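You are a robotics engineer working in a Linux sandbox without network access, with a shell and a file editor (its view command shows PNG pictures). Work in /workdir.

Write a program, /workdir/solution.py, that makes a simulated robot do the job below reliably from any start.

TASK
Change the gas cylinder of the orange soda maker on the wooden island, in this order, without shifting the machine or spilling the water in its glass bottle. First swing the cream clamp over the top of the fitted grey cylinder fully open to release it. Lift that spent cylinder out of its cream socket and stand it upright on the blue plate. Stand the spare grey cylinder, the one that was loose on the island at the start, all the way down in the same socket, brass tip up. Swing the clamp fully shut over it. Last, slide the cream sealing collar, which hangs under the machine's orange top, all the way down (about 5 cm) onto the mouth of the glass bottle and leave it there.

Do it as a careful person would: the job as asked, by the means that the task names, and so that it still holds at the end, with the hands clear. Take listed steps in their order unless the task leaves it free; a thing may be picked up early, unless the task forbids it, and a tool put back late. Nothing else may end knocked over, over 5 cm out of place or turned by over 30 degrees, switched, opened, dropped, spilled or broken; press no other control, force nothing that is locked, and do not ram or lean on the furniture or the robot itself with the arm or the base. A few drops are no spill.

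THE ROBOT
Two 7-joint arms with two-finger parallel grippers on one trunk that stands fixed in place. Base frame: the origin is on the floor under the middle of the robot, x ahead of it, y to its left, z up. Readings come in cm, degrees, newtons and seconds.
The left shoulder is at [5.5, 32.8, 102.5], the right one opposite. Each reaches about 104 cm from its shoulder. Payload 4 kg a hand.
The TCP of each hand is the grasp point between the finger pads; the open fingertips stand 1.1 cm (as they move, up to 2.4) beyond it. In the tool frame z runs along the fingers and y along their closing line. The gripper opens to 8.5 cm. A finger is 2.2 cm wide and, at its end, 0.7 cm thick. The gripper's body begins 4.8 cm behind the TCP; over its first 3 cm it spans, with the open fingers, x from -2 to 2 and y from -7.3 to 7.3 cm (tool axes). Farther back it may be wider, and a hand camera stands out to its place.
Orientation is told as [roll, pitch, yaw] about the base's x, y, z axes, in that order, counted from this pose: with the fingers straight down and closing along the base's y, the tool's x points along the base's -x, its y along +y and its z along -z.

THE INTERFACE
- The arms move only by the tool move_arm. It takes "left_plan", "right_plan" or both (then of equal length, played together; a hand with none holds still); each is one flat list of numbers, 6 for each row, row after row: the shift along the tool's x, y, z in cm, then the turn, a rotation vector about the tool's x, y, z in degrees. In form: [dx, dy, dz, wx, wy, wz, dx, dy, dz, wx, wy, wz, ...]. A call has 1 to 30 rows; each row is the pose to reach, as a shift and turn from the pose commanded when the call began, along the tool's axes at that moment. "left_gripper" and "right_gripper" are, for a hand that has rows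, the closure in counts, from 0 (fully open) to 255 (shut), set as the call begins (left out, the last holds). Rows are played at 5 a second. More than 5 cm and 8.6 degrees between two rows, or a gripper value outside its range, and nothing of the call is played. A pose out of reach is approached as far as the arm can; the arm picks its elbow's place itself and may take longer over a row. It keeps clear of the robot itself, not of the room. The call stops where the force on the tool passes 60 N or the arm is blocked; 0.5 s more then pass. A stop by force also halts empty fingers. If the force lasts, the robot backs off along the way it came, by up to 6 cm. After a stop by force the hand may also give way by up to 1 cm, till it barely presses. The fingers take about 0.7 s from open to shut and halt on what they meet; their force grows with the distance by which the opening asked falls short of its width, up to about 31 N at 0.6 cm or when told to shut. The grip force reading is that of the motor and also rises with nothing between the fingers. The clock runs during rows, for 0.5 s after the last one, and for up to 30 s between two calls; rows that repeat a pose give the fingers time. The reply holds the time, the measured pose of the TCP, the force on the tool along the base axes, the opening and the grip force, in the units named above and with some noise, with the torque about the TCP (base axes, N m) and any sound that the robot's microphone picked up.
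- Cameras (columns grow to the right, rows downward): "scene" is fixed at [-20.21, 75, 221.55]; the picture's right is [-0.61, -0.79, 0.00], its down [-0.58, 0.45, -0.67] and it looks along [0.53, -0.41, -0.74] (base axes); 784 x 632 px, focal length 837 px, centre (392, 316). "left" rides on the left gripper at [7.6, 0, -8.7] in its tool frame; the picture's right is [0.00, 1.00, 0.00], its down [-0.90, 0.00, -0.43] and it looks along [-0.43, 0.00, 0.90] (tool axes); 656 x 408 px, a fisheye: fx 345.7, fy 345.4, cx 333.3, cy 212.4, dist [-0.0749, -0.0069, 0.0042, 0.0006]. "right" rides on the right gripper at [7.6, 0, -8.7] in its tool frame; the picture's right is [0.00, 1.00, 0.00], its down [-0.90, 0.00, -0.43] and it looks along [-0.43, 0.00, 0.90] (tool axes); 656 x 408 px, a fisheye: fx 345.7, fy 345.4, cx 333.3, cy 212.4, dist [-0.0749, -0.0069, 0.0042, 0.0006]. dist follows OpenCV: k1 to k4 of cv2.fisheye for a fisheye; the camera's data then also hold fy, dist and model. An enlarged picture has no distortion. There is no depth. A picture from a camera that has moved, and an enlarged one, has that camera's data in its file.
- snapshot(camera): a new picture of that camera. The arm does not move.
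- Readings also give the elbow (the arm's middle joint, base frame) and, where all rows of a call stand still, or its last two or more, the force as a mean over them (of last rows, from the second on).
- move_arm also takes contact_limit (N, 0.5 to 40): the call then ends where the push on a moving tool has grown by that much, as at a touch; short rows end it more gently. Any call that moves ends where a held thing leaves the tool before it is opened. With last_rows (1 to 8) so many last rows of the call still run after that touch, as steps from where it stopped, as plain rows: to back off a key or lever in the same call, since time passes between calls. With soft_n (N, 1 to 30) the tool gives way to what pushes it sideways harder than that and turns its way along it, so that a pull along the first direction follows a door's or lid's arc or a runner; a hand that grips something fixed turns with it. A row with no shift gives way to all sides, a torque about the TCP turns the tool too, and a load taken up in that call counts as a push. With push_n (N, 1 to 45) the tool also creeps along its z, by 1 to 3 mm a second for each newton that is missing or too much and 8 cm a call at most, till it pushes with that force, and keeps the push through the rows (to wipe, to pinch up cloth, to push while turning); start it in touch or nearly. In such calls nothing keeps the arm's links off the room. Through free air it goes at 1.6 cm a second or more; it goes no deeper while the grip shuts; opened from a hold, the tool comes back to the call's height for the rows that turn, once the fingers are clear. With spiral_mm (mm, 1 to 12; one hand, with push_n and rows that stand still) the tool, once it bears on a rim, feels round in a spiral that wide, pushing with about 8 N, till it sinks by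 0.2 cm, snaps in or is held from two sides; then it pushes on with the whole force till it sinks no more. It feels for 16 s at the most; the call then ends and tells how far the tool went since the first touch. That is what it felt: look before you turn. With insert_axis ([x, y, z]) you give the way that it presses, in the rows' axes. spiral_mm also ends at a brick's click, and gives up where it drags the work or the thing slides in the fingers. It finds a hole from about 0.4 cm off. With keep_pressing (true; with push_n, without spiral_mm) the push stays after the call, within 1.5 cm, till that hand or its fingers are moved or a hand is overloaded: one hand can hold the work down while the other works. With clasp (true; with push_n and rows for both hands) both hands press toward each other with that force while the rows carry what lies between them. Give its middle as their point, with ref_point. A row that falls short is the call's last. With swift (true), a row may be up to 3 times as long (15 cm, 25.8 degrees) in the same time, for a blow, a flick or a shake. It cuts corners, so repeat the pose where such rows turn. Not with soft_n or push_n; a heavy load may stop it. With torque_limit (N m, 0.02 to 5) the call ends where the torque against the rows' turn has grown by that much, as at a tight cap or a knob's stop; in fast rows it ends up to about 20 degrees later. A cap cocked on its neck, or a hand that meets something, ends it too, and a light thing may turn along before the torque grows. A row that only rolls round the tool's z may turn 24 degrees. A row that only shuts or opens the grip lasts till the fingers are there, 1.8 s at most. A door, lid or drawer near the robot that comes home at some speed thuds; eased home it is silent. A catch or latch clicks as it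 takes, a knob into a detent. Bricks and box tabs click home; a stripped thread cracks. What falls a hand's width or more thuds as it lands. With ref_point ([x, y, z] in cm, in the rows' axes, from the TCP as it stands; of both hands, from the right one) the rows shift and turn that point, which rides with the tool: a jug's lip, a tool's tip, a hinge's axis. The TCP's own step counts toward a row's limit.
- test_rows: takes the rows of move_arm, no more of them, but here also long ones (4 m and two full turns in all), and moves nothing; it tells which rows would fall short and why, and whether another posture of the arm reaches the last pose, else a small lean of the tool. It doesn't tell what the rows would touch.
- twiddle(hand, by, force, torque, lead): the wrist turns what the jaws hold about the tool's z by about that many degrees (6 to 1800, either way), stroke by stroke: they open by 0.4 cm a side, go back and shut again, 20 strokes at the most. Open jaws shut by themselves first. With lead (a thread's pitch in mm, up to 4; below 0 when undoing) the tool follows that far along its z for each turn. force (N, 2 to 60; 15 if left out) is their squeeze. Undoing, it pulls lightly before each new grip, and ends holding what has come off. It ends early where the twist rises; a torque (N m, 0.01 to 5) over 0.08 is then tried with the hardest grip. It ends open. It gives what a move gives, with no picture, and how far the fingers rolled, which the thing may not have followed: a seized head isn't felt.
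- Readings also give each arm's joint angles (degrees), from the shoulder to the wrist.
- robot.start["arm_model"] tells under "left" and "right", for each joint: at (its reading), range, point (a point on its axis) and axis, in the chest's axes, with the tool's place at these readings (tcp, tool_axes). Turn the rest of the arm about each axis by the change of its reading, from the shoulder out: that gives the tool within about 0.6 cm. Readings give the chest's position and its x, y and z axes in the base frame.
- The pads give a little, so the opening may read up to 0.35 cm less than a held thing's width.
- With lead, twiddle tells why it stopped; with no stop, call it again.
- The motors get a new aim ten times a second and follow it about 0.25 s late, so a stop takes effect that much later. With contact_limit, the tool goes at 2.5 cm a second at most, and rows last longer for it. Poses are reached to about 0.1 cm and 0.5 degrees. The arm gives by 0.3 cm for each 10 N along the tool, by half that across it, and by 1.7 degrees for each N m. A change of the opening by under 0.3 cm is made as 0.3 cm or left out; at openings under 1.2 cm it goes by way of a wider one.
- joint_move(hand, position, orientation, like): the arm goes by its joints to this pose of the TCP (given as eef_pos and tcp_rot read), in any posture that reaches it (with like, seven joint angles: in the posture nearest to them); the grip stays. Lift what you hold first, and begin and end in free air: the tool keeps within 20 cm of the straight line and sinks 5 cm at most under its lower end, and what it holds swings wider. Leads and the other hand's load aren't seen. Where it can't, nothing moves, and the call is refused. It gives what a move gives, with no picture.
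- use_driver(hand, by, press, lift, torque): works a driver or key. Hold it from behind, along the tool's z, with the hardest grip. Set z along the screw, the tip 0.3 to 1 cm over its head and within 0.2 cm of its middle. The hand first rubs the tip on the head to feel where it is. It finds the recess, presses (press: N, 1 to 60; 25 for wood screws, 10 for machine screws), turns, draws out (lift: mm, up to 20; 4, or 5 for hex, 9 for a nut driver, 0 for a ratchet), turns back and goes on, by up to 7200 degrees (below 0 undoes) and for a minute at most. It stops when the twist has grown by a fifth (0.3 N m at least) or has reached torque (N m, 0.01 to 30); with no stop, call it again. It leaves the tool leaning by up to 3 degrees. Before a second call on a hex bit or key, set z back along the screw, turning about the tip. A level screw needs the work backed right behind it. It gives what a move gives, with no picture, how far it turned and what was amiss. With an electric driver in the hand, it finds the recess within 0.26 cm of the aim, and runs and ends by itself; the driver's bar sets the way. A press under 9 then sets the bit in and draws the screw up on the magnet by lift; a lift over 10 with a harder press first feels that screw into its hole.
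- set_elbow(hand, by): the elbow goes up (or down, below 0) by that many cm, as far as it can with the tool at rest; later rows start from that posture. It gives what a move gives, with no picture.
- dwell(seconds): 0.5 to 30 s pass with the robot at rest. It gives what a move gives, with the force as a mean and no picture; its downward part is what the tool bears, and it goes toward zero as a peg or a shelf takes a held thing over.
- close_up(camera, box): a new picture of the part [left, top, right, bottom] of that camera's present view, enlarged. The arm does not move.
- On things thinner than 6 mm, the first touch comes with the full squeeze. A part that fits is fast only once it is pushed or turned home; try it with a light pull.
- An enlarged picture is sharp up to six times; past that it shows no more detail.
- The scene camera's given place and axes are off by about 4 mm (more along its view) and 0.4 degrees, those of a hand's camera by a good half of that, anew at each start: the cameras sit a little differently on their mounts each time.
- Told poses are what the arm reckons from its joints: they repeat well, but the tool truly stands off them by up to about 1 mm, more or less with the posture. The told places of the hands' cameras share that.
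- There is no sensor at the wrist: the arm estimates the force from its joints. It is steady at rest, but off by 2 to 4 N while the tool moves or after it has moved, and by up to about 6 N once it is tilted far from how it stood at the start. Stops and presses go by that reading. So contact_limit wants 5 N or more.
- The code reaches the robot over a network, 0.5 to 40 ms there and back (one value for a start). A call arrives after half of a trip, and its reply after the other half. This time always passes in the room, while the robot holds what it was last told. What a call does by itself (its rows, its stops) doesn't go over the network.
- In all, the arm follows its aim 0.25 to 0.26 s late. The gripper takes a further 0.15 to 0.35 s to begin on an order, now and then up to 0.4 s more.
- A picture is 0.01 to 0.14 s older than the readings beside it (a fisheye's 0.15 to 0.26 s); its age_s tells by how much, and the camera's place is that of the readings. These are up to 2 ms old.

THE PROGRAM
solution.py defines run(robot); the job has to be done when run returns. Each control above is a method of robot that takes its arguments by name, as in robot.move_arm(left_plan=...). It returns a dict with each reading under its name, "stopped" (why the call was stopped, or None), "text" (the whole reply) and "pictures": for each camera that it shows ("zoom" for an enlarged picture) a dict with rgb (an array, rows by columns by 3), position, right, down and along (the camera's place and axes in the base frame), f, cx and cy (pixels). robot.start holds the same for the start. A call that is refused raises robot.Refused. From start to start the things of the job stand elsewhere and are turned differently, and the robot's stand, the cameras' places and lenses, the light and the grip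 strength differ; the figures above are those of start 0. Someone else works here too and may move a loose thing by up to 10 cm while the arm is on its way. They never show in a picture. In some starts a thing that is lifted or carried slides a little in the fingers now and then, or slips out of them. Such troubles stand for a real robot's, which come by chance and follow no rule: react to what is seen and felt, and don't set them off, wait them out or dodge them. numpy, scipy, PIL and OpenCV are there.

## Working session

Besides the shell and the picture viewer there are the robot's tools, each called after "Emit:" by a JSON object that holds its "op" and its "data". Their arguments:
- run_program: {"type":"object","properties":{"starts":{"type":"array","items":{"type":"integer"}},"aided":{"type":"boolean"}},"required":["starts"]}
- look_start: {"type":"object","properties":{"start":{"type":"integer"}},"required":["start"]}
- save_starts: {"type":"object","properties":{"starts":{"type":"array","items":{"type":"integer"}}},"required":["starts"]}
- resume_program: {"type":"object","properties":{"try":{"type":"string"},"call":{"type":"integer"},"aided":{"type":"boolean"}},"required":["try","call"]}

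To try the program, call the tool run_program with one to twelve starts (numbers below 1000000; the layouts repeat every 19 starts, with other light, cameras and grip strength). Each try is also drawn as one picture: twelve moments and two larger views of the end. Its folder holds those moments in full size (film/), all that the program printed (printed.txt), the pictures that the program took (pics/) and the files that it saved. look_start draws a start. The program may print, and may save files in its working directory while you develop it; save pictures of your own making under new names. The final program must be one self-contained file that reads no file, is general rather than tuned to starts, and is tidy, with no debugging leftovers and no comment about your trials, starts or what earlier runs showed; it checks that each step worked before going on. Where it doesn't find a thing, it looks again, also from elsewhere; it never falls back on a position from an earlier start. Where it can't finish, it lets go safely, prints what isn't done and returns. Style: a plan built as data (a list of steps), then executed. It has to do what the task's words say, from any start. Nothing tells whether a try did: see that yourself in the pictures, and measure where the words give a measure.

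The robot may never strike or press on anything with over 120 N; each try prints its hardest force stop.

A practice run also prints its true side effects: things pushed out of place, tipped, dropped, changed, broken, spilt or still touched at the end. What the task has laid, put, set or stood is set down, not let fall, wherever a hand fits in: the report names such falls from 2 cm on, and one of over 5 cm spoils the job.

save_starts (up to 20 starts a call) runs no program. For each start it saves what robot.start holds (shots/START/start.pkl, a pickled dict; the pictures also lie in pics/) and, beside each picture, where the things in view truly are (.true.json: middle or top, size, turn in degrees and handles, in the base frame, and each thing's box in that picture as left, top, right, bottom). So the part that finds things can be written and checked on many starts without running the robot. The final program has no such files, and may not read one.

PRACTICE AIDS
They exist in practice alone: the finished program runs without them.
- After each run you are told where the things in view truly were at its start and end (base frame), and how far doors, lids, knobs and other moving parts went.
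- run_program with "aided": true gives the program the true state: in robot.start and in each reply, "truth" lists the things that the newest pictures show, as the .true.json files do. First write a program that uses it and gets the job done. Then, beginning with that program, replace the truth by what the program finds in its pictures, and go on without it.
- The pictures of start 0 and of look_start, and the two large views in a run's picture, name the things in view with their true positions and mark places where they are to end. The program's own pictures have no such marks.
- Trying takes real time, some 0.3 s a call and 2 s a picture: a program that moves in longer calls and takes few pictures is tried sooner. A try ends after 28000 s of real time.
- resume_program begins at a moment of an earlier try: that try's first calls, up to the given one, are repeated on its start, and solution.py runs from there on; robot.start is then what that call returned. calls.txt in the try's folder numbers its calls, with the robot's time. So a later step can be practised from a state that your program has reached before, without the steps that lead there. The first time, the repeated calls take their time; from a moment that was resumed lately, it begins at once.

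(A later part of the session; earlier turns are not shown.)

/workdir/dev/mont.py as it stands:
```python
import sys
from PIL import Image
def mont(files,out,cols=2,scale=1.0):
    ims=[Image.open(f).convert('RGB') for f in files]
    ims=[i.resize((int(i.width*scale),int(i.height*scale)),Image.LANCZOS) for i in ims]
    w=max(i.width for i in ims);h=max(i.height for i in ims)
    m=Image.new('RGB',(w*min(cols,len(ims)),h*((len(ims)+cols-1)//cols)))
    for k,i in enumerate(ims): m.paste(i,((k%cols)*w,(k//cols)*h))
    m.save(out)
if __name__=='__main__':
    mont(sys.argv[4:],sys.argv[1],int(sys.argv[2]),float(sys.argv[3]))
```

View /workdir/runs/007_start0/film.png

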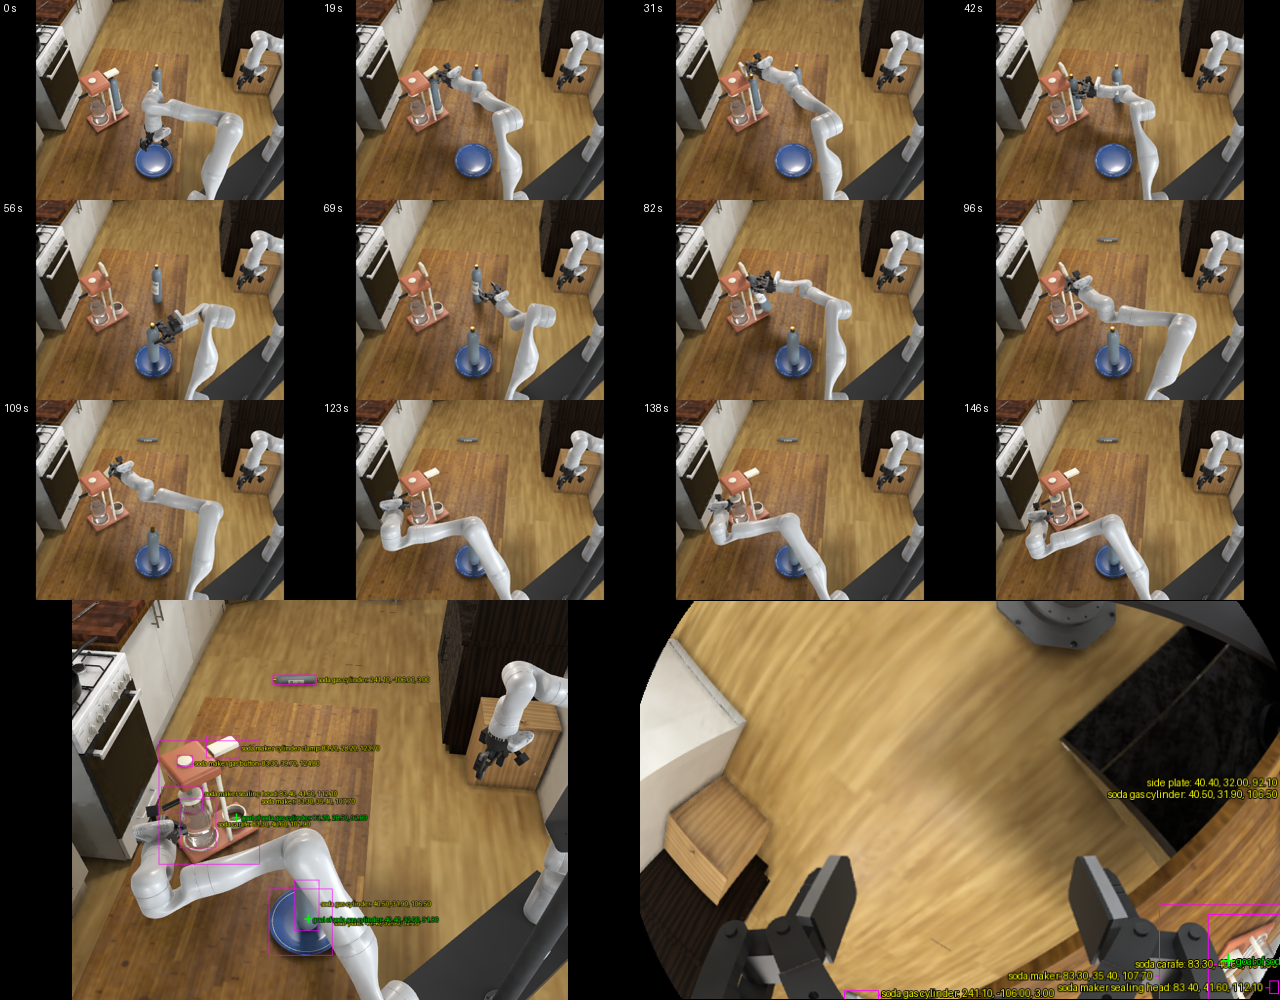

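```bash
cd /workdir; cat runs/007_start0/printed.txt | cut -c1-220 | head -150; cat dev/base.py | head -120
```

```text
jm 12.8 [ 65.7  22.1 128.5] F [1.3, 2.2, 0.5] T [-0.04, 0.35, -0.76] gap 8.51 0.0 [ 28.   6.  -0. 104. -81. -38.  71.] None []
    [('er clamp', -0.0, None), ('cylinder', [83.2, 28.6, 107.8], 0), ('de plate', [40.4, 32.0, 92.1], 0), ('cylinder', [75.7, 2.4, 106.0], 0), ('ing head', 0.06, None), ('da maker', [83.2, 35.5, 107.7], 0), ('a carafe', 
    [('er clamp', -0.0, None), ('cylinder', [83.2, 28.6, 107.8], 0), ('de plate', [40.4, 32.0, 92.1], 0), ('cylinder', [75.7, 2.4, 106.0], 0), ('ing head', 0.06, None), ('da maker', [83.2, 35.5, 107.7], 0), ('a carafe', 
under 16.4 [ 81.8  24.9 121.7] F [0.8, -0.3, 1.8] T [0.08, 0.53, -0.55] gap 0.0 22.6 [ 19.  27.   4.  88. -63. -27.  54.] None []
    [('er clamp', 0.0, None), ('cylinder', [83.2, 28.6, 107.8], 0), ('de plate', [40.4, 32.0, 92.1], 0), ('cylinder', [75.7, 2.4, 106.0], 0), ('ing head', 0.06, None), ('da maker', [83.2, 35.5, 107.7], 0), ('a carafe', [
ph5 17.8 [ 81.7  24.8 122.6] F [1.1, -0.6, -0.8] T [0.02, 0.48, -0.73] gap 0.0 22.7 [ 19.  26.   5.  87. -67. -27.  57.] None []
ph10 19.1 [ 81.7  24.7 123.1] F [1.6, -0.1, -0.4] T [0.06, 0.25, -0.64] gap 0.0 21.7 [ 20.  26.   5.  86. -70. -26.  61.] None []
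ph15 20.4 [ 81.7  24.6 123.7] F [1.0, -1.3, -0.4] T [0.05, 0.31, -0.64] gap 0.0 21.7 [ 20.  26.   5.  86. -70. -26.  61.] None []
ph20 21.7 [ 81.7  24.5 124.3] F [1.2, 0.5, 0.1] T [0.03, 0.31, -0.72] gap 0.0 22.8 [ 20.  26.   6.  85. -73. -26.  64.] None []
    [('er clamp', 19.8, None), ('cylinder', [83.2, 28.6, 107.8], 0), ('de plate', [40.4, 32.0, 92.1], 0), ('cylinder', [75.7, 2.4, 106.0], 0), ('ing head', 0.06, None), ('da maker', [83.2, 35.5, 107.7], 0), ('a carafe', 
ph30 23.3 [ 81.8  24.5 125.5] F [0.3, -0.4, -0.8] T [0.15, 0.17, -0.64] gap 0.0 21.9 [ 20.  25.   6.  83. -78. -24.  70.] None []
ph45 25.0 [ 81.8  24.9 127.4] F [2.1, -0.3, -0.7] T [0.01, 0.29, -0.59] gap 0.0 21.8 [ 20.  24.   6.  81. -83. -24.  75.] None []
ph60 26.9 [ 81.7  25.9 129.2] F [1.4, -0.6, -0.1] T [0.11, 0.41, -0.58] gap 0.0 22.2 [ 18.  23.   5.  79. -90. -22.  83.] None []
    [('er clamp', 58.0, None), ('cylinder', [83.2, 28.6, 107.8], 0), ('de plate', [40.4, 32.0, 92.1], 0), ('cylinder', [75.7, 2.4, 106.0], 0), ('ing head', 0.05, None), ('da maker', [83.2, 35.5, 107.7], 0), ('a carafe', 
ph75 28.9 [ 81.7  27.3 130.7] F [1.3, -1.1, -0.6] T [0.08, 0.3, -0.5] gap 0.0 22.1 [ 16.  22.   5.  78. -93. -21.  88.] None []
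ph90 30.8 [ 81.7  29.3 131.7] F [1.6, -0.4, 0.6] T [0.17, 0.43, -0.55] gap 0.0 22.3 [ 13.  22.   3.  76. -99. -20.  94.] None []
    [('er clamp', 100.0, None), ('cylinder', [83.2, 28.6, 107.8], 0), ('de plate', [40.4, 32.0, 92.1], 0), ('cylinder', [75.7, 2.4, 106.0], 0), ('ing head', 0.05, None), ('da maker', [83.2, 35.5, 107.7], 0), ('a carafe',
ph95 32.1 [ 81.8  29.8 132. ] F [2.3, -0.4, 0.5] T [0.11, 0.41, -0.48] gap 0.0 22.6 [ 12.  21.   3.  77. -99. -19.  94.] None []
    [('er clamp', 100.0, None), ('cylinder', [83.2, 28.6, 107.8], 0), ('de plate', [40.4, 32.0, 92.1], 0), ('cylinder', [75.7, 2.4, 106.0], 0), ('ing head', 0.05, None), ('da maker', [83.2, 35.5, 107.7], 0), ('a carafe',
ph100 33.5 [ 81.7  30.4 132.2] F [0.7, -0.3, 0.1] T [0.06, 0.34, -0.53] gap 0.0 22.0 [ 12.  21.   3.  77. -99. -18.  96.] None []
    [('er clamp', 100.0, None), ('cylinder', [83.2, 28.6, 107.8], 0), ('de plate', [40.4, 32.0, 92.1], 0), ('cylinder', [75.7, 2.4, 106.0], 0), ('ing head', 0.05, None), ('da maker', [83.2, 35.5, 107.7], 0), ('a carafe',
ph103 34.6 [ 81.8  30.6 132.4] F [1.4, -2.3, 1.1] T [0.1, 0.3, -0.54] gap 0.0 22.0 [  11.   21.    2.   76. -101.  -19.   97.] None []
    [('er clamp', 100.0, None), ('cylinder', [83.2, 28.6, 107.8], 0), ('de plate', [40.4, 32.0, 92.1], 0), ('cylinder', [75.7, 2.4, 106.0], 0), ('ing head', 0.05, None), ('da maker', [83.2, 35.5, 107.7], 0), ('a carafe',
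    [('er clamp', 100.0, None), ('cylinder', [83.2, 28.6, 107.8], 0), ('de plate', [40.4, 32.0, 92.1], 0), ('cylinder', [75.7, 2.4, 106.0], 0), ('ing head', 0.05, None), ('da maker', [83.2, 35.5, 107.7], 0), ('a carafe',
pre 38.0 [ 71.4  17.9 120.9] F [-0.3, -1.5, 1.6] T [0.12, 0.47, -0.34] gap 8.47 0.1 [ 41.  40.   1.  76. -87. -82.  64.] None []
    [('er clamp', 100.0, None), ('cylinder', [83.2, 28.6, 107.8], 0), ('de plate', [40.4, 32.0, 92.1], 0), ('cylinder', [75.7, 2.4, 106.0], 0), ('ing head', 0.05, None), ('da maker', [83.2, 35.5, 107.7], 0), ('a carafe',
    [('er clamp', 100.0, None), ('cylinder', [83.2, 28.6, 107.8], 0), ('de plate', [40.4, 32.0, 92.1], 0), ('cylinder', [75.7, 2.4, 106.0], 0), ('ing head', 0.05, None), ('da maker', [83.2, 35.5, 107.7], 0), ('a carafe',
at 42.3 [ 83.2  28.6 112.9] F [-0.8, -1.7, 0.3] T [0.17, 0.3, -0.26] gap 8.47 0.1 [ 27.  51.   5.  70. -80. -68.  57.] None []
    [('er clamp', 100.0, None), ('cylinder', [83.2, 28.6, 107.8], 0), ('de plate', [40.4, 32.0, 92.1], 0), ('cylinder', [75.7, 2.4, 106.0], 0), ('ing head', 0.05, None), ('da maker', [83.2, 35.5, 107.7], 0), ('a carafe',
grip 44.4 [ 83.2  28.6 112.9] F [-1.3, -1.7, 1.8] T [0.12, 0.17, -0.33] gap 5.97 30.9 [ 27.  51.   5.  70. -80. -68.  56.] None []
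    [('er clamp', 100.0, None), ('cylinder', [83.2, 28.6, 107.8], 0), ('de plate', [40.4, 32.0, 92.1], 0), ('cylinder', [75.7, 2.4, 106.0], 0), ('ing head', 0.05, None), ('da maker', [83.2, 35.5, 107.7], 0), ('a carafe',
lift 47.9 [ 83.2  28.6 117.3] F [0.1, -0.7, -11.9] T [0.12, 0.24, -0.38] gap 5.97 30.7 [ 27.  48.   4.  68. -82. -67.  63.] None []
    [('er clamp', 100.0, None), ('cylinder', [83.2, 28.7, 112.2], 0), ('de plate', [40.4, 32.0, 92.1], 0), ('cylinder', [75.7, 2.4, 106.0], 0), ('ing head', 0.05, None), ('da maker', [83.2, 35.5, 107.7], 0), ('a carafe',
out 49.9 [ 75.8  21.9 117.3] F [1.6, -1.0, -12.3] T [0.23, 0.19, -0.05] gap 5.97 30.9 [ 36.  44.   3.  76. -84. -76.  60.] None []
over 56.4 [ 40.4  31.9 114.6] F [-0.8, -1.8, -10.5] T [0.07, 0.16, -0.06] gap 5.93 29.6 [  58.   32.   16.  107. -122. -107.   39.] None []
    [('er clamp', 100.0, None), ('cylinder', [40.5, 31.8, 109.2], 0), ('de plate', [40.4, 32.0, 92.1], 0), ('cylinder', [75.7, 2.4, 106.0], 0), ('ing head', 0.05, None), ('da maker', [83.2, 35.5, 107.7], 0)]
rest 57.5 [ 40.4  32.1 114.8] F [-1.1, -2.3, -11.6] T [0.18, 0.07, -0.18] gap 5.93 29.8 [  58.   32.   16.  107. -122. -107.   39.] None []
down 61.5 [ 40.4  32.  111.9] F [0.3, -2.7, -10.7] T [0.24, 0.17, 0.09] gap 5.93 29.8 [  58.   35.   16.  109. -124. -104.   36.] stopped in row 17 (left hand): the force on the tool changed by as much as was asked; the 
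    [('er clamp', 100.0, None), ('cylinder', [40.4, 31.9, 106.5], 0), ('de plate', [40.4, 32.0, 92.1], 0), ('cylinder', [75.7, 2.4, 106.0], 0), ('ing head', 0.05, None), ('da maker', [83.2, 35.5, 107.7], 0)]
open 64.0 [ 40.4  32.  111.9] F [-0.2, -2.1, 0.2] T [0.16, 0.17, -0.01] gap 8.51 0.2 [  58.   35.   16.  109. -124. -104.   36.] None []
    [('er clamp', 100.0, None), ('cylinder', [40.5, 31.9, 106.5], 0), ('de plate', [40.4, 32.0, 92.1], 0), ('cylinder', [75.7, 2.4, 106.0], 0), ('ing head', 0.05, None), ('da maker', [83.2, 35.5, 107.7], 0)]
back 65.4 [ 38.7  23.1 111.9] F [-1.4, -1.2, -0.2] T [0.22, 0.26, -0.18] gap 8.51 0.1 [  71.   42.   24.   97. -132. -109.   43.] None []
    [('er clamp', 100.0, None), ('cylinder', [40.5, 31.9, 106.5], 0), ('de plate', [40.4, 32.0, 92.1], 0), ('cylinder', [75.7, 2.4, 106.0], 0), ('ing head', 0.05, None)]
pre 69.1 [ 65.6   3.1 111.2] F [1.2, -0.2, -0.2] T [0.1, 0.16, -0.76] gap 8.51 0.0 [ 59.  34.  22. 116. -42. -57.  11.] None []
    [('er clamp', 100.0, None), ('cylinder', [40.5, 31.9, 106.5], 0), ('de plate', [40.4, 32.0, 92.1], 0), ('cylinder', [75.7, 2.4, 106.0], 0), ('ing head', 0.05, None), ('da maker', [83.2, 35.5, 107.7], 0), ('a carafe',
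at 72.0 [ 75.8   2.5 111. ] F [1.3, -1.1, 0.8] T [-0.05, 0.41, -0.58] gap 8.51 0.1 [ 50.  42.  23.  99. -37. -48.  10.] None []
    [('er clamp', 100.0, None), ('cylinder', [40.5, 31.9, 106.5], 0), ('de plate', [40.4, 32.0, 92.1], 0), ('cylinder', [75.7, 2.4, 106.0], 0), ('ing head', 0.05, None), ('da maker', [83.2, 35.5, 107.7], 0), ('a carafe',
grip 74.2 [ 75.7   2.4 111. ] F [0.1, 0.0, 0.8] T [0.09, 0.49, -0.78] gap 5.97 30.5 [ 50.  41.  23.  99. -37. -47.  11.] None []
    [('er clamp', 100.0, None), ('cylinder', [40.5, 31.9, 106.5], 0), ('de plate', [40.4, 32.0, 92.1], 0), ('cylinder', [75.7, 2.4, 106.0], 0), ('ing head', 0.05, None), ('da maker', [83.2, 35.5, 107.7], 0), ('a carafe',
lift 76.4 [ 75.7   2.3 113.4] F [1.6, -2.1, 2.5] T [-0.05, 0.26, -0.92] gap 5.97 31.0 [ 51.  39.  24.  98. -39. -45.  13.] None []
    [('er clamp', 100.0, None), ('cylinder', [40.5, 31.9, 106.5], 0), ('de plate', [40.4, 32.0, 92.1], 0), ('cylinder', [75.7, 2.2, 106.0], 0), ('ing head', 0.05, None), ('da maker', [83.2, 35.5, 107.7], 0), ('a carafe',
over 83.4 [ 83.2  28.6 117.3] F [-0.5, -2.3, -11.5] T [0.24, 0.05, -0.21] gap 5.97 29.4 [ 41.  51.  34.  69. -99. -52.  62.] None []
    [('er clamp', 100.0, None), ('cylinder', [40.5, 31.9, 106.5], 0), ('de plate', [40.4, 32.0, 92.1], 0), ('cylinder', [81.4, 27.1, 110.2], 18), ('ing head', 0.05, None), ('da maker', [83.2, 35.5, 107.7], 0), ('a carafe
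down 87.1 [ 83.2  28.6 115. ] F [0.2, -0.8, -6.1] T [0.0, 0.33, -0.25] gap 5.97 29.9 [ 41.  52.  33.  70. -99. -52.  59.] stopped in row 16 (left hand): the force on the tool changed by as much as was asked; the commande
    [('er clamp', 100.0, None), ('cylinder', [40.5, 31.9, 106.5], 0), ('de plate', [40.4, 32.0, 92.1], 0), ('cylinder', [81.3, 26.9, 107.9], 20), ('ing head', 0.05, None), ('da maker', [83.2, 35.5, 107.7], 0), ('a carafe
open 90.6 [ 83.2  28.6 114.9] F [1.2, -1.6, 0.9] T [0.02, 0.42, -0.1] gap 8.47 0.0 [ 41.  52.  34.  70. -98. -53.  59.] None ['heard: thud']
    [('er clamp', 100.0, None), ('cylinder', [40.5, 31.9, 106.5], 0), ('de plate', [40.4, 32.0, 92.1], 0), ('cylinder', [165.3, -50.2, 3.0], 90), ('ing head', 0.05, None), ('da maker', [83.3, 35.4, 107.7], 0), ('a carafe
back 92.0 [ 75.   21.3 114.9] F [0.4, -0.6, 1.0] T [0.07, 0.42, -0.27] gap 8.47 0.0 [ 52.  48.  32.  79. -99. -62.  56.] None []
    [('er clamp', 100.0, None), ('cylinder', [40.5, 31.9, 106.5], 0), ('de plate', [40.4, 32.0, 92.1], 0), ('cylinder', [200.1, -75.9, 3.0], 90), ('ing head', 0.05, None), ('da maker', [83.3, 35.4, 107.7], 0), ('a carafe
    [('er clamp', 100.0, None), ('cylinder', [40.5, 31.9, 106.5], 0), ('de plate', [40.4, 32.0, 92.1], 0), ('cylinder', [241.1, -106.0, 3.0], 90), ('ing head', 0.05, None), ('da maker', [83.3, 35.4, 107.7], 0), ('a caraf
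behind 99.7 [ 81.8  35.8 131.2] F [1.6, 1.1, 0.7] T [0.0, 0.34, -0.91] gap 0.0 22.2 [  40.   34.   76.   82. -106.   35.   77.] None []
ph90 101.6 [ 81.7  33.7 131.9] F [1.1, 1.5, 0.9] T [0.12, 0.41, -0.77] gap 0.0 22.3 [  43.   34.   78.   81. -104.   34.   74.] None []
ph75 103.3 [ 81.8  31.9 131.8] F [1.4, 0.7, 0.8] T [-0.05, 0.48, -0.87] gap 0.0 22.3 [  45.   34.   78.   81. -102.   32.   71.] None []
ph60 105.0 [ 81.7  30.3 131.7] F [1.3, 1.1, 1.4] T [0.1, 0.46, -0.79] gap 0.0 22.5 [  47.   34.   78.   81. -101.   30.   70.] None []
    [('er clamp', 62.5, None), ('cylinder', [40.5, 31.9, 106.5], 0), ('de plate', [40.4, 32.0, 92.1], 0), ('cylinder', [241.1, -106.0, 3.0], 90), ('ing head', 0.05, None), ('da maker', [83.3, 35.4, 107.7], 0), ('a carafe
ph45 106.8 [ 81.7  28.7 130.9] F [2.3, 0.0, 0.1] T [-0.01, 0.27, -0.81] gap 0.0 23.1 [  49.   35.   78.   82. -103.   28.   72.] None []
ph30 108.7 [ 81.7  27.1 129.6] F [2.6, 0.1, 0.1] T [0.0, 0.25, -0.74] gap 0.0 22.9 [  51.   36.   79.   84. -106.   28.   73.] None []
ph20 110.2 [ 81.7  26.4 128.5] F [1.1, 0.8, 0.6] T [-0.02, 0.33, -0.83] gap 0.0 23.1 [  52.   37.   79.   85. -109.   27.   76.] None []
    [('er clamp', 21.2, None), ('cylinder', [40.5, 31.9, 106.5], 0), ('de plate', [40.4, 32.0, 92.1], 0), ('cylinder', [241.1, -106.0, 3.0], 90), ('ing head', 0.05, None), ('da maker', [83.3, 35.4, 107.7], 0), ('a carafe
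ph15 111.6 [ 81.7  26.  127.9] F [1.1, 0.2, 2.0] T [-0.04, 0.47, -0.63] gap 0.0 22.7 [  53.   38.   79.   86. -111.   26.   76.] None []
ph10 112.9 [ 81.8  25.8 127.3] F [0.9, 1.4, 1.3] T [0.14, 0.48, -0.84] gap 0.0 23.3 [  53.   38.   79.   86. -112.   27.   77.] None []
ph5 114.2 [ 81.7  25.5 126.6] F [2.2, 0.4, 0.9] T [-0.08, 0.41, -0.66] gap 0.0 22.9 [  54.   40.   80.   87. -115.   27.   80.] None []
    [('er clamp', 2.5, None), ('cylinder', [40.5, 31.9, 106.5], 0), ('de plate', [40.4, 32.0, 92.1], 0), ('cylinder', [241.1, -106.0, 3.0], 90), ('ing head', 0.05, None), ('da maker', [83.3, 35.4, 107.7], 0), ('a carafe'
ph2 115.3 [ 81.8  25.4 126.2] F [1.5, -0.7, 3.2] T [-0.01, 0.41, -0.75] gap 0.0 23.0 [  53.   40.   80.   88. -117.   28.   81.] None []
    [('er clamp', 2.0, None), ('cylinder', [40.5, 31.9, 106.5], 0), ('de plate', [40.4, 32.0, 92.1], 0), ('cylinder', [241.1, -106.0, 3.0], 90), ('ing head', 0.05, None), ('da maker', [83.3, 35.4, 107.7], 0), ('a carafe'
ph0 116.5 [ 81.7  25.4 126. ] F [2.0, -1.0, 6.1] T [0.03, 0.46, -0.72] gap 0.0 20.8 [  54.   40.   80.   88. -117.   28.   81.] None ['heard: click']
    [('er clamp', 0.2, None), ('cylinder', [40.5, 31.9, 106.5], 0), ('de plate', [40.4, 32.0, 92.1], 0), ('cylinder', [241.1, -106.0, 3.0], 90), ('ing head', 0.04, None), ('da maker', [83.3, 35.4, 107.7], 0), ('a carafe'
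ph-2 117.6 [ 81.7  25.4 126. ] F [2.6, -0.5, 10.3] T [0.01, 0.35, -0.88] gap 0.0 20.3 [  54.   41.   81.   88. -118.   28.   82.] None []
    [('er clamp', -0.0, None), ('cylinder', [40.5, 31.9, 106.5], 0), ('de plate', [40.4, 32.0, 92.1], 0), ('cylinder', [241.1, -106.0, 3.0], 90), ('ing head', 0.04, None), ('da maker', [83.3, 35.4, 107.7], 0), ('a carafe
    [('er clamp', -0.0, None), ('cylinder', [40.5, 31.9, 106.5], 0), ('de plate', [40.4, 32.0, 92.1], 0), ('cylinder', [241.1, -106.0, 3.0], 90), ('ing head', 0.04, None), ('da maker', [83.3, 35.4, 107.7], 0), ('a carafe
pre 123.5 [ 71.3  53.6 128.7] F [1.8, 0.4, 0.0] T [0.03, 0.29, -0.84] gap 0.0 22.6 [ -10.   36.   62.   64. -101.   90.   84.] None []
    [('er clamp', -0.0, None), ('cylinder', [40.5, 31.9, 106.5], 0), ('de plate', [40.4, 32.0, 92.1], 0), ('cylinder', [241.1, -106.0, 3.0], 90), ('ing head', 0.04, None), ('da maker', [83.3, 35.4, 107.7], 0), ('a carafe
over 127.8 [ 82.3  48.4 120.2] F [1.4, 0.8, 0.0] T [-0.14, 0.22, -0.75] gap 0.0 22.4 [  -4.   46.   59.   62. -108.   78.   86.] None []
    [('er clamp', -0.0, None), ('cylinder', [40.5, 31.9, 106.5], 0), ('de plate', [40.4, 32.0, 92.1], 0), ('cylinder', [241.1, -106.0, 3.0], 90), ('ing head', 0.04, None), ('da maker', [83.3, 35.4, 107.7], 0), ('a carafe
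h119 129.3 [ 82.4  48.4 119.8] F [1.8, 1.3, 5.3] T [-0.09, 0.13, -0.74] gap 0.0 22.5 [  -4.   46.   58.   63. -108.   78.   87.] None []
h118 131.0 [ 82.3  48.4 118.8] F [5.0, 2.4, 10.7] T [-0.07, 0.17, -0.77] gap 0.0 22.8 [  -3.   46.   58.   65. -109.   78.   90.] None []
h117 132.8 [ 82.3  48.4 117.3] F [6.2, 5.0, 10.0] T [-0.17, -0.03, -0.89] gap 0.0 23.1 [  -4.   47.   57.   65. -109.   78.   90.] None []
h116 134.3 [ 82.4  48.4 116.3] F [5.9, 4.0, 9.8] T [-0.12, -0.03, -0.83] gap 0.0 22.8 [  -3.   47.   57.   67. -109.   78.   92.] None []
h115 135.8 [ 82.3  48.3 115.2] F [8.0, 4.6, 9.5] T [-0.07, 0.15, -0.76] gap 0.0 22.9 [  -3.   48.   58.   68. -110.   78.   94.] None []
    [('er clamp', -0.0, None), ('cylinder', [40.5, 31.9, 106.5], 0), ('de plate', [40.4, 32.0, 92.1], 0), ('cylinder', [241.1, -106.0, 3.0], 90), ('ing head', 4.67, None), ('da maker', [83.3, 35.4, 107.7], 0), ('a carafe
h114.4 137.2 [ 82.4  48.3 114.7] F [6.6, 5.0, 10.0] T [-0.05, 0.25, -0.85] gap 0.0 22.9 [  -3.   49.   57.   69. -111.   78.   94.] None ['heard: click']
    [('er clamp', -0.0, None), ('cylinder', [40.5, 31.9, 106.5], 0), ('de plate', [40.4, 32.0, 92.1], 0), ('cylinder', [241.1, -106.0, 3.0], 90), ('ing head', 5.22, None), ('da maker', [83.3, 35.4, 107.7], 0), ('a carafe
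h114 138.3 [ 82.4  48.3 114.6] F [9.2, 5.6, 12.2] T [0.06, 0.21, -0.82] gap 0.0 22.4 [  -3.   49.   57.   69. -111.   78.   95.] None []
    [('er clamp', -0.0, None), ('cylinder', [40.5, 31.9, 106.5], 0), ('de plate', [40.4, 32.0, 92.1], 0), ('cylinder', [241.1, -106.0, 3.0], 90), ('ing head', 5.3, None), ('da maker', [83.3, 35.4, 107.7], 0), ('a carafe'
h113.7 139.6 [ 82.4  48.3 114.6] F [11.1, 6.6, 16.6] T [0.02, -0.03, -0.8] gap 0.0 22.7 [  -3.   49.   57.   69. -111.   78.   95.] None []
    [('er clamp', -0.0, None), ('cylinder', [40.5, 31.9, 106.5], 0), ('de plate', [40.4, 32.0, 92.1], 0), ('cylinder', [241.1, -106.0, 3.0], 90), ('ing head', 5.3, None), ('da maker', [83.3, 35.4, 107.7], 0), ('a carafe'
    [('er clamp', -0.0, None), ('cylinder', [40.5, 31.9, 106.5], 0), ('de plate', [40.4, 32.0, 92.1], 0), ('cylinder', [241.1, -106.0, 3.0], 90), ('ing head', 5.3, None), ('da maker', [83.3, 35.4, 107.7], 0), ('a carafe'
    [('er clamp', -0.0, None), ('cylinder', [40.5, 31.9, 106.5], 0), ('de plate', [40.4, 32.0, 92.1], 0), ('cylinder', [241.1, -106.0, 3.0], 90), ('ing head', 5.3, None), ('da maker', [83.3, 35.4, 107.7], 0), ('a carafe'
import numpy as np, cv2, pickle, time
from scipy.spatial.transform import Rotation as Rot
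R0=np.diag([-1.,1,-1])
UP=np.array([0,0,1.])
def rot_of(rpy): return Rot.from_euler('xyz',rpy,degrees=True).as_matrix()@R0
def rpy_of(R):
    import warnings
    with warnings.catch_warnings():
        warnings.simplefilter('ignore')
        return Rot.from_matrix(R@R0).as_euler('xyz',degrees=True)
def aim(yaw,pitch=0,roll=0):
    y,p=np.radians([yaw,pitch])
    z=np.array([np.cos(y)*np.cos(p),np.sin(y)*np.cos(p),-np.sin(p)])
    x=np.array([np.cos(y)*np.sin(p),np.sin(y)*np.sin(p),np.cos(p)])
    return np.column_stack([x,np.cross(z,x),z])@Rot.from_euler('z',roll,degrees=True).as_matrix()
class H:
    def __init__(s,robot,hand):
        s.r=robot;s.h=hand;s.take(robot.start)
    def take(s,d):
        s.d=d
        if s.h+'_eef_pos' in d:
            s.p=np.array(d[s.h+'_eef_pos']);s.R=rot_of(d[s.h+'_tcp_rot'])
        return d
    def show(s,tag=''):
        d=s.d;h=s.h
        print(tag,'t',d['time'],d[h+'_eef_pos'],d[h+'_tcp_rot'],'F',d[h+'_ft_force'],'T',d[h+'_torque'],'gap',d[h+'_finger_gap'],d[h+'_finger_force'],'q',d[h+'_joint angles'],'stop',d['stopped'])
    def rows(s,poses,step=3,ang=6):
        out=[];p,R=s.p,s.R
        for p1,R1 in poses:
            p1=np.array(p1,float)
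            w=Rot.from_matrix(R.T@R1).as_rotvec()
            n=max(1,int(np.ceil(max(np.linalg.norm(p1-p)/step,np.degrees(np.linalg.norm(w))/ang))))
            for i in range(1,n+1):
                out.append((p+(p1-p)*i/n,R@Rot.from_rotvec(w*i/n).as_matrix()))
            p,R=p1,R1
        return out
    def go(s,poses,grip=None,step=3,ang=6,**kw):
        rows=s.rows(poses,step,ang)
        while rows:
            part,rows=rows[:30],rows[30:]
            plan=[]
            for p,R in part:
                plan+=list(s.R.T@(p-s.p))+list(Rot.from_matrix(s.R.T@R).as_rotvec(degrees=True))
            a={s.h+'_plan':[float(v) for v in plan]}
            if grip is not None:a[s.h+'_gripper']=grip
            s.take(s.r.move_arm(**a,**kw))
            if s.d['stopped']:break
        return s.d
    def jm(s,p,R,like=None):
        kw={} if like is None else {'like':[float(v) for v in like]}
        return s.take(s.r.joint_move(hand=s.h,position=[float(v) for v in p],orientation=[float(v) for v in rpy_of(R)],**kw))
```

```bash
cd /workdir; cat dev/slip.py; for s in 0 19 38 57 76 95; do echo == $s; cut -c1-200 runs/008_start$s/printed.txt | head -22; done; ls runs/008_start0 runs/008_start0/pics | head -30
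```

```text
def run(robot):
    np.set_printoptions(precision=2,suppress=True,linewidth=150)
    A=H(robot,'left');K=Kin(robot.start,'left')
    def cyl(d):
        c=[t for t in d['truth'] if 'gas cyl' in t['name']]
        return min(c,key=lambda t:t['centre'][1])
    last=[None]
    def show(tag,force=False):
        d=A.d;c=cyl(d);rel=A.R.T@(np.array(c['centre'])-A.p)
        extra=[l for l in d['text'].split('\n') if not l.startswith(('left_','right_','chest','time','left joints'))]
        if force or extra or last[0] is None or np.abs(rel-last[0]).max()>.25:
            print(tag,d['time'],A.p,'rel',rel,'tilt',c['tilt'],'foot',c['foot_top_z'][0],'F',d['left_ft_force'],d['left_finger_gap'],d['left_finger_force'],str(extra)[:100]);last[0]=rel
    def jm(p,R):
        qq,e=K.ik(np.array(p,float),R,[0,30,0,110,0,-50,0],lambda q:np.array([0,0,-q[2],0,0,0,0]))
        A.jm(p,R,qq)
    R=aim(-20,0);z=R[:,2]
    g=np.array(cyl(robot.start)['centre'])*[1,1,0]+[0,0,110];print('start',g)
    A.go([(A.p+[0,0,8],A.R)])
    jm(g-20*z+[0,0,20],aim(-20,20))
    for rep in range(2):
        A.go([(g-14*z,R)]);d=robot.snapshot(camera='scene');g=np.array(cyl(d)['centre'])*[1,1,0]+[0,0,110];print('now',g,cyl(d)['tilt'])
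        if cyl(d)['tilt']>3:return
        A.go([(g-14*z,R)]);d=robot.snapshot(camera='left');g2=np.array(cyl(d)['centre'])*[1,1,0]+[0,0,110]
        A.go([(g-7*z,R)],step=1);d=robot.snapshot(camera='left');print('now',cyl(d)['centre'])
        if np.linalg.norm(np.array(cyl(d)['centre'])[:2]-g[:2])>1:
            A.go([(g-16*z,R)],step=1);g=np.array(cyl(d)['centre'])*[1,1,0]+[0,0,110];A.go([(g-14*z,R)])
        A.go([(g,R)]*2,step=1);show('at',1)
        A.go([(g,R)]*6,grip=255)
        for h in [1,2,3,4,5,6]:
            A.go([(g+[0,0,h],R)],step=.5);show('lift',h==6)
        for k in [1,2,3,4,3,2,1,0]*2:
            A.go([(g+[-2*k,3*k,6],R)],step=1);show('carry')
            if A.d['left_finger_gap']<5.5 or A.d['left_ft_force'][2]>-5:break
        show('end',1)
        if A.d['left_ft_force'][2]<-5: A.go([(A.p+[0,0,-7],R)],step=.3,contact_limit=6);show('down',1)
        A.go([(A.p,A.R)]*6,grip=0);show('open',1)
        A.go([(A.p-14*z,R)]);g=np.array(cyl(A.d)['centre'])*[1,1,0]+[0,0,110]
        if cyl(A.d)['tilt']>3:return
== 0
start [ 75.7   2.4 110. ]
now [ 75.7   2.4 110. ] 0
now [75.7, 2.4, 106.0]
at 17.6 [ 75.69   2.46 109.97] rel [-3.97  0.05  0.03] tilt 0 foot 91.0 F [0.8, 0.9, 0.2] 8.51 0.1 []
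lift 26.8 [ 75.69   2.43 115.88] rel [-3.98  0.02  0.02] tilt 0 foot 96.9 F [1.4, 0.3, -12.4] 5.93 30.9 []
end 53.1 [ 75.7    2.39 116.02] rel [-4.02 -0.01 -0.  ] tilt 0 foot 97.0 F [1.3, 0.5, -11.7] 5.93 30.7 []
down 58.4 [ 75.7    2.38 110.  ] rel [-4.   -0.02 -0.02] tilt 0 foot 91.0 F [2.4, 0.2, -6.8] 5.93 31.1 ["stopped in row 24 (left hand): the force on the tool changed by as much as was asked; the comma
open 61.9 [ 75.67   2.37 109.9 ] rel [-3.9   0.02  0.13] tilt 0 foot 91.0 F [0.9, 0.0, 1.2] 8.51 0.0 []
now [ 75.8   2.3 110. ] 0
now [75.8, 2.3, 106.0]
at 69.3 [ 75.83   2.33 110.  ] rel [-4.    0.04 -0.04] tilt 0 foot 91.0 F [1.0, 0.1, -0.8] 8.51 0.1 []
lift 78.0 [ 75.7    2.27 116.05] rel [-3.95 -0.03 -0.01] tilt 0 foot 97.0 F [1.9, 0.8, -13.1] 5.93 30.6 []
end 100.2 [ 75.82   2.36 116.03] rel [-4.03 -0.03 -0.03] tilt 0 foot 97.0 F [1.5, 0.4, -10.6] 5.93 30.7 []
down 105.5 [ 75.73   2.27 110.03] rel [-4.03 -0.05  0.06] tilt 0 foot 91.0 F [0.8, -0.9, -6.9] 5.93 31.2 ["stopped in row 24 (left hand): the force on the tool changed by as much as was asked; the com
open 109.0 [ 75.73   2.27 109.93] rel [-3.93  0.04  0.09] tilt 0 foot 91.0 F [1.8, 0.0, 1.1] 8.51 0.1 []
== 19
start [ 75.7   2.4 110. ]
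now [ 75.7   2.4 110. ] 0
now [75.7, 2.4, 106.0]
at 17.6 [ 75.69   2.35 110.02] rel [-4.02 -0.05 -0.01] tilt 0 foot 91.0 F [-0.2, 1.8, -0.4] 8.51 0.1 []
lift 26.4 [ 75.74   2.46 115.94] rel [-4.04 -0.19  0.1 ] tilt 0 foot 96.9 F [0.7, 1.1, -13.3] 5.93 33.4 []
end 48.9 [ 75.75   2.49 115.95] rel [-4.25 -0.15  0.1 ] tilt 0 foot 96.7 F [-0.5, 1.8, -14.6] 5.85 31.5 []
down 53.9 [ 75.73   2.48 110.24] rel [-4.24 -0.17  0.1 ] tilt 0 foot 91.0 F [1.0, 1.3, -8.8] 5.85 31.7 ["stopped in row 22 (left hand): the force on the tool changed by as much as was asked; the comma
open 57.0 [ 75.76   2.51 110.19] rel [-4.19 -0.14  0.09] tilt 0 foot 91.0 F [-0.2, 2.0, 1.2] 8.51 0.1 []
now [ 75.9   2.6 110. ] 0
now [75.9, 2.6, 106.0]
at 64.0 [ 75.88   2.67 110.04] rel [-4.04  0.05  0.02] tilt 0 foot 91.0 F [1.2, 2.9, -0.5] 8.51 0.0 []
lift 73.4 [ 75.97   2.58 116.04] rel [-4.04 -0.16  0.09] tilt 0 foot 96.9 F [0.1, 2.4, -14.4] 5.89 33.1 []
end 98.1 [ 75.82   2.68 116.01] rel [-4.11 -0.17  0.13] tilt 0 foot 96.9 F [-0.2, 2.4, -13.0] 5.89 33.5 []
down 103.3 [ 75.88   2.58 110.08] rel [-4.08 -0.14  0.07] tilt 0 foot 91.0 F [-0.1, 2.4, -8.5] 5.89 33.4 ["stopped in row 23 (left hand): the force on the tool changed by as much as was asked; the com
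open 106.2 [ 75.87   2.6  109.96] rel [-3.96 -0.16  0.18] tilt 0 foot 91.0 F [-0.4, 3.8, 0.5] 8.51 0.0 []
== 38
start [ 75.7   2.4 110. ]
now [ 75.7   2.4 110. ] 0
now [75.7, 2.4, 106.0]
at 17.5 [ 75.71   2.43 110.  ] rel [-4.    0.03  0.  ] tilt 0 foot 91.0 F [2.1, -3.1, 0.8] 8.51 0.1 []
lift 26.6 [ 75.7    2.42 115.99] rel [-3.99  0.01 -0.01] tilt 0 foot 97.0 F [-0.4, -2.0, -11.4] 5.91 41.4 []
end 50.8 [ 75.73   2.37 115.96] rel [-3.96 -0.02 -0.02] tilt 0 foot 97.0 F [-0.7, -3.1, -11.8] 5.91 41.6 []
down 56.1 [ 75.66   2.34 110.  ] rel [-4.   -0.07  0.02] tilt 0 foot 91.0 F [-0.4, -1.7, -8.8] 5.91 41.2 ["stopped in row 24 (left hand): the force on the tool changed by as much as was asked; the com
open 59.0 [ 75.67   2.34 109.9 ] rel [-3.9  -0.07  0.01] tilt 0 foot 91.0 F [-1.3, -1.8, -0.3] 8.51 0.1 []
now [ 75.7   2.4 110. ] 0
now [75.7, 2.4, 106.0]
at 66.3 [ 75.77   2.45 110.08] rel [-4.08  0.07 -0.05] tilt 0 foot 91.0 F [0.5, -2.5, -0.9] 8.51 0.1 []
lift 75.5 [ 75.75   2.36 115.95] rel [-3.95 -0.05  0.03] tilt 0 foot 97.0 F [0.1, -3.5, -12.4] 5.91 40.9 []
end 98.3 [ 75.69   2.4  116.1 ] rel [-4.   -0.    0.01] tilt 0 foot 97.1 F [0.7, -3.1, -11.7] 5.91 41.2 []
down 103.8 [ 75.67   2.36 109.96] rel [-3.96 -0.05  0.01] tilt 0 foot 91.0 F [-1.2, -2.2, -7.5] 5.91 41.6 ["stopped in row 24 (left hand): the force on the tool changed by as much as was asked; the co
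open 107.2 [ 75.69   2.38 109.71] rel [-3.71 -0.02  0.  ] tilt 0 foot 91.0 F [-0.4, -4.3, 0.9] 8.51 0.1 []
== 57
start [ 75.7   2.4 110. ]
now [ 75.7   2.4 110. ] 0
now [75.7, 2.4, 106.0]
at 17.6 [ 75.71   2.33 110.04] rel [-4.04 -0.06 -0.03] tilt 0 foot 91.0 F [-1.7, -3.5, 0.8] 8.53 0.1 []
lift 26.3 [ 75.71   2.37 115.97] rel [-4.07  0.09  0.04] tilt 0 foot 96.9 F [-0.6, -4.4, -10.9] 5.92 38.4 []
end 49.9 [ 75.71   2.33 115.94] rel [-4.24  0.03  0.  ] tilt 0 foot 96.7 F [-3.0, -2.5, -11.7] 5.84 36.0 []
down 55.0 [ 75.7    2.38 110.24] rel [-4.24  0.08  0.03] tilt 0 foot 91.0 F [0.4, -1.8, -6.6] 5.84 36.0 ["stopped in row 23 (left hand): the force on the tool changed by as much as was asked; the comm
open 58.0 [ 75.67   2.38 110.15] rel [-4.15  0.07  0.06] tilt 0 foot 91.0 F [-1.5, -2.1, 1.4] 8.53 0.0 []
now [ 75.7   2.3 110. ] 0
now [75.7, 2.3, 106.0]
at 65.5 [ 75.75   2.27 110.01] rel [-4.01 -0.01 -0.06] tilt 0 foot 91.0 F [-2.2, -3.0, 0.0] 8.53 0.1 []
lift 74.4 [ 75.76   2.25 116.04] rel [-3.94  0.03  0.05] tilt 0 foot 97.0 F [-0.3, -2.1, -11.6] 5.88 38.5 []
carry 82.0 [ 69.69  11.26 115.89] rel [-4.29  0.02  0.12] tilt 0 foot 96.6 F [-1.0, -3.2, -10.8] 5.84 38.4 []
end 97.6 [ 75.69   2.37 116.04] rel [-4.24  0.06  0.03] tilt 0 foot 96.8 F [-0.6, -2.1, -11.1] 5.84 39.0 []
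down 102.7 [ 75.73   2.39 110.3 ] rel [-4.3  -0.03  0.06] tilt 0 foot 91.0 F [0.9, -3.3, -5.9] 5.84 38.5 ["stopped in row 23 (left hand): the force on the tool changed by as much as was asked; the com
open 106.2 [ 75.75   2.4  110.18] rel [-4.18 -0.05  0.14] tilt 0 foot 91.0 F [-1.2, -3.2, 0.5] 8.53 0.1 []
== 76
start [ 75.7   2.4 110. ]
now [ 75.7   2.4 110. ] 0
now [75.7, 2.4, 106.0]
at 21.1 [ 75.74   2.4  109.95] rel [-3.95  0.01 -0.04] tilt 0 foot 91.0 F [0.2, 2.6, -2.6] 8.53 0.1 []
lift 29.8 [ 75.67   2.39 116.07] rel [-4.07 -0.11 -0.01] tilt 0 foot 96.9 F [0.3, 0.8, -14.5] 5.92 42.9 []
end 56.1 [ 75.74   2.37 116.02] rel [-4.12 -0.04 -0.04] tilt 0 foot 96.9 F [-0.2, 0.1, -13.1] 5.92 43.7 []
down 61.3 [ 75.81   2.38 110.12] rel [-4.12 -0.02 -0.02] tilt 0 foot 91.0 F [0.0, -0.1, -8.4] 5.92 43.3 ["stopped in row 23 (left hand): the force on the tool changed by as much as was asked; the comm
open 64.4 [ 75.85   2.42 109.91] rel [-3.91  0.04 -0.04] tilt 0 foot 91.0 F [1.5, 0.2, -0.8] 8.53 0.1 []
now [ 75.8   2.4 110. ] 0
now [75.8, 2.4, 106.0]
at 71.8 [ 75.82   2.42 110.02] rel [-4.02  0.03 -0.01] tilt 0 foot 91.0 F [-0.5, 2.5, -0.7] 8.53 0.1 []
lift 80.9 [ 75.79   2.48 115.97] rel [-3.97 -0.02 -0.  ] tilt 0 foot 97.0 F [0.4, 0.9, -14.8] 5.92 43.7 []
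end 104.2 [ 75.71   2.36 116.09] rel [-3.99 -0.03 -0.02] tilt 0 foot 97.1 F [-1.7, 1.8, -13.9] 5.92 43.3 []
down 109.5 [ 75.78   2.46 109.98] rel [-3.98 -0.04 -0.01] tilt 0 foot 91.0 F [-0.6, 2.3, -10.1] 5.92 43.6 ["stopped in row 24 (left hand): the force on the tool changed by as much as was asked; the co
open 112.4 [ 75.78   2.46 109.79] rel [-3.79 -0.04 -0.  ] tilt 0 foot 91.0 F [0.4, 1.2, -0.8] 8.53 0.1 []
== 95
start [ 75.7   2.4 110. ]
now [ 75.7   2.4 110. ] 0
now [75.7, 2.4, 106.0]
at 20.7 [ 75.73   2.4  110.07] rel [-4.07  0.02 -0.03] tilt 0 foot 91.0 F [1.1, -1.0, 0.3] 8.52 0.0 []
lift 30.2 [ 75.74   2.36 116.01] rel [-4.01  0.06 -0.02] tilt 0 foot 97.0 F [1.8, -2.2, -11.2] 5.92 41.0 []
carry 32.2 [ 73.54   5.31 116.97] rel [-10.88   0.36   0.62] tilt 2 foot 91.0 F [1.3, -3.2, -2.3] 5.04 38.3 ['stopped in row 4 (left hand): the held thing left the tool; the commanded pose is now the 
end 32.2 [ 73.54   5.31 116.97] rel [-10.88   0.36   0.62] tilt 2 foot 91.0 F [1.3, -3.2, -2.3] 5.04 38.3 ['stopped in row 4 (left hand): the held thing left the tool; the commanded pose is now the me
open 35.1 [ 73.51   5.3  116.78] rel [-10.79   0.85   0.72] tilt 0 foot 91.0 F [1.5, -2.5, 0.3] 8.48 0.1 []
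now [ 74.1   4.2 110. ] 0
now [74.1, 4.2, 106.0]
at 42.9 [ 74.08   4.13 110.01] rel [-4.01 -0.07 -0.01] tilt 0 foot 91.0 F [1.0, -2.2, 0.7] 8.48 0.0 []
lift 52.1 [ 74.19   4.27 115.92] rel [-4.02  0.06  0.03] tilt 0 foot 96.9 F [0.9, -3.5, -11.3] 5.88 40.0 []
end 77.1 [ 74.01   4.21 116.06] rel [-3.96  0.01 -0.01] tilt 0 foot 97.0 F [2.2, -2.3, -11.7] 5.88 40.4 []
down 82.4 [ 74.1    4.16 110.04] rel [-4.04  0.06  0.02] tilt 0 foot 91.0 F [2.2, -1.8, -5.8] 5.88 40.3 ["stopped in row 24 (left hand): the force on the tool changed by as much as was asked; the comm
open 85.7 [ 74.09   4.14 109.92] rel [-3.92 -0.    0.12] tilt 0 foot 91.0 F [2.0, -2.6, 1.1] 8.52 0.2 []
runs/008_start0:
calls.txt
film
film.png
pics
printed.txt
solution.py

runs/008_start0/pics:
000_left.json
000_left.png
000_right.json
000_right.png
000_scene.json
000_scene.png
005_scene.json
005_scene.png
007_left.json
007_left.png
009_left.json
009_left.png
046_scene.json
046_scene.png
048_left.json
048_left.png
050_left.json
050_left.png
```

```bash
cd /workdir; ls runs/007_start0/pics | grep png | tr '\n' ' '; cat runs/007_start0/pics/048_left.json | head -c 1500; ls runs/007_start0/pics | grep true | head -3; python3 dev/mont.py v/a.png 2 0.9 runs/007_start0/pics/0{41,48,73,75}_left.png
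```

```text
000_left.png 000_right.png 000_scene.png 004_left.png 006_left.png 008_left.png 014_left.png 019_left.png 023_left.png 025_left.png 027_left.png 029_left.png 032_left.png 034_left.png 036_left.png 039_left.png 041_left.png 044_left.png 048_left.png 052_left.png 054_left.png 056_left.png 059_left.png 061_left.png 064_left.png 066_left.png 070_left.png 073_left.png 075_left.png 077_left.png 080_left.png 086_left.png 091_left.png 095_left.png 098_left.png 100_left.png 102_left.png 104_left.png 107_left.png 109_left.png 116_left.png 118_left.png 121_left.png 123_left.png 125_left.png 127_left.png {"position": [38.87, 23.32, 122.13], "right": [0.9852, -0.1714, 0.0005], "down": [-0.0734, -0.4246, -0.9024], "along": [0.1549, 0.889, -0.431], "f": 345.7, "cx": 333.3, "cy": 212.4, "fy": 345.4, "dist": [-0.0749, -0.0069, 0.0042, 0.0006], "model": "fisheye", "age_s": 0.227}
```

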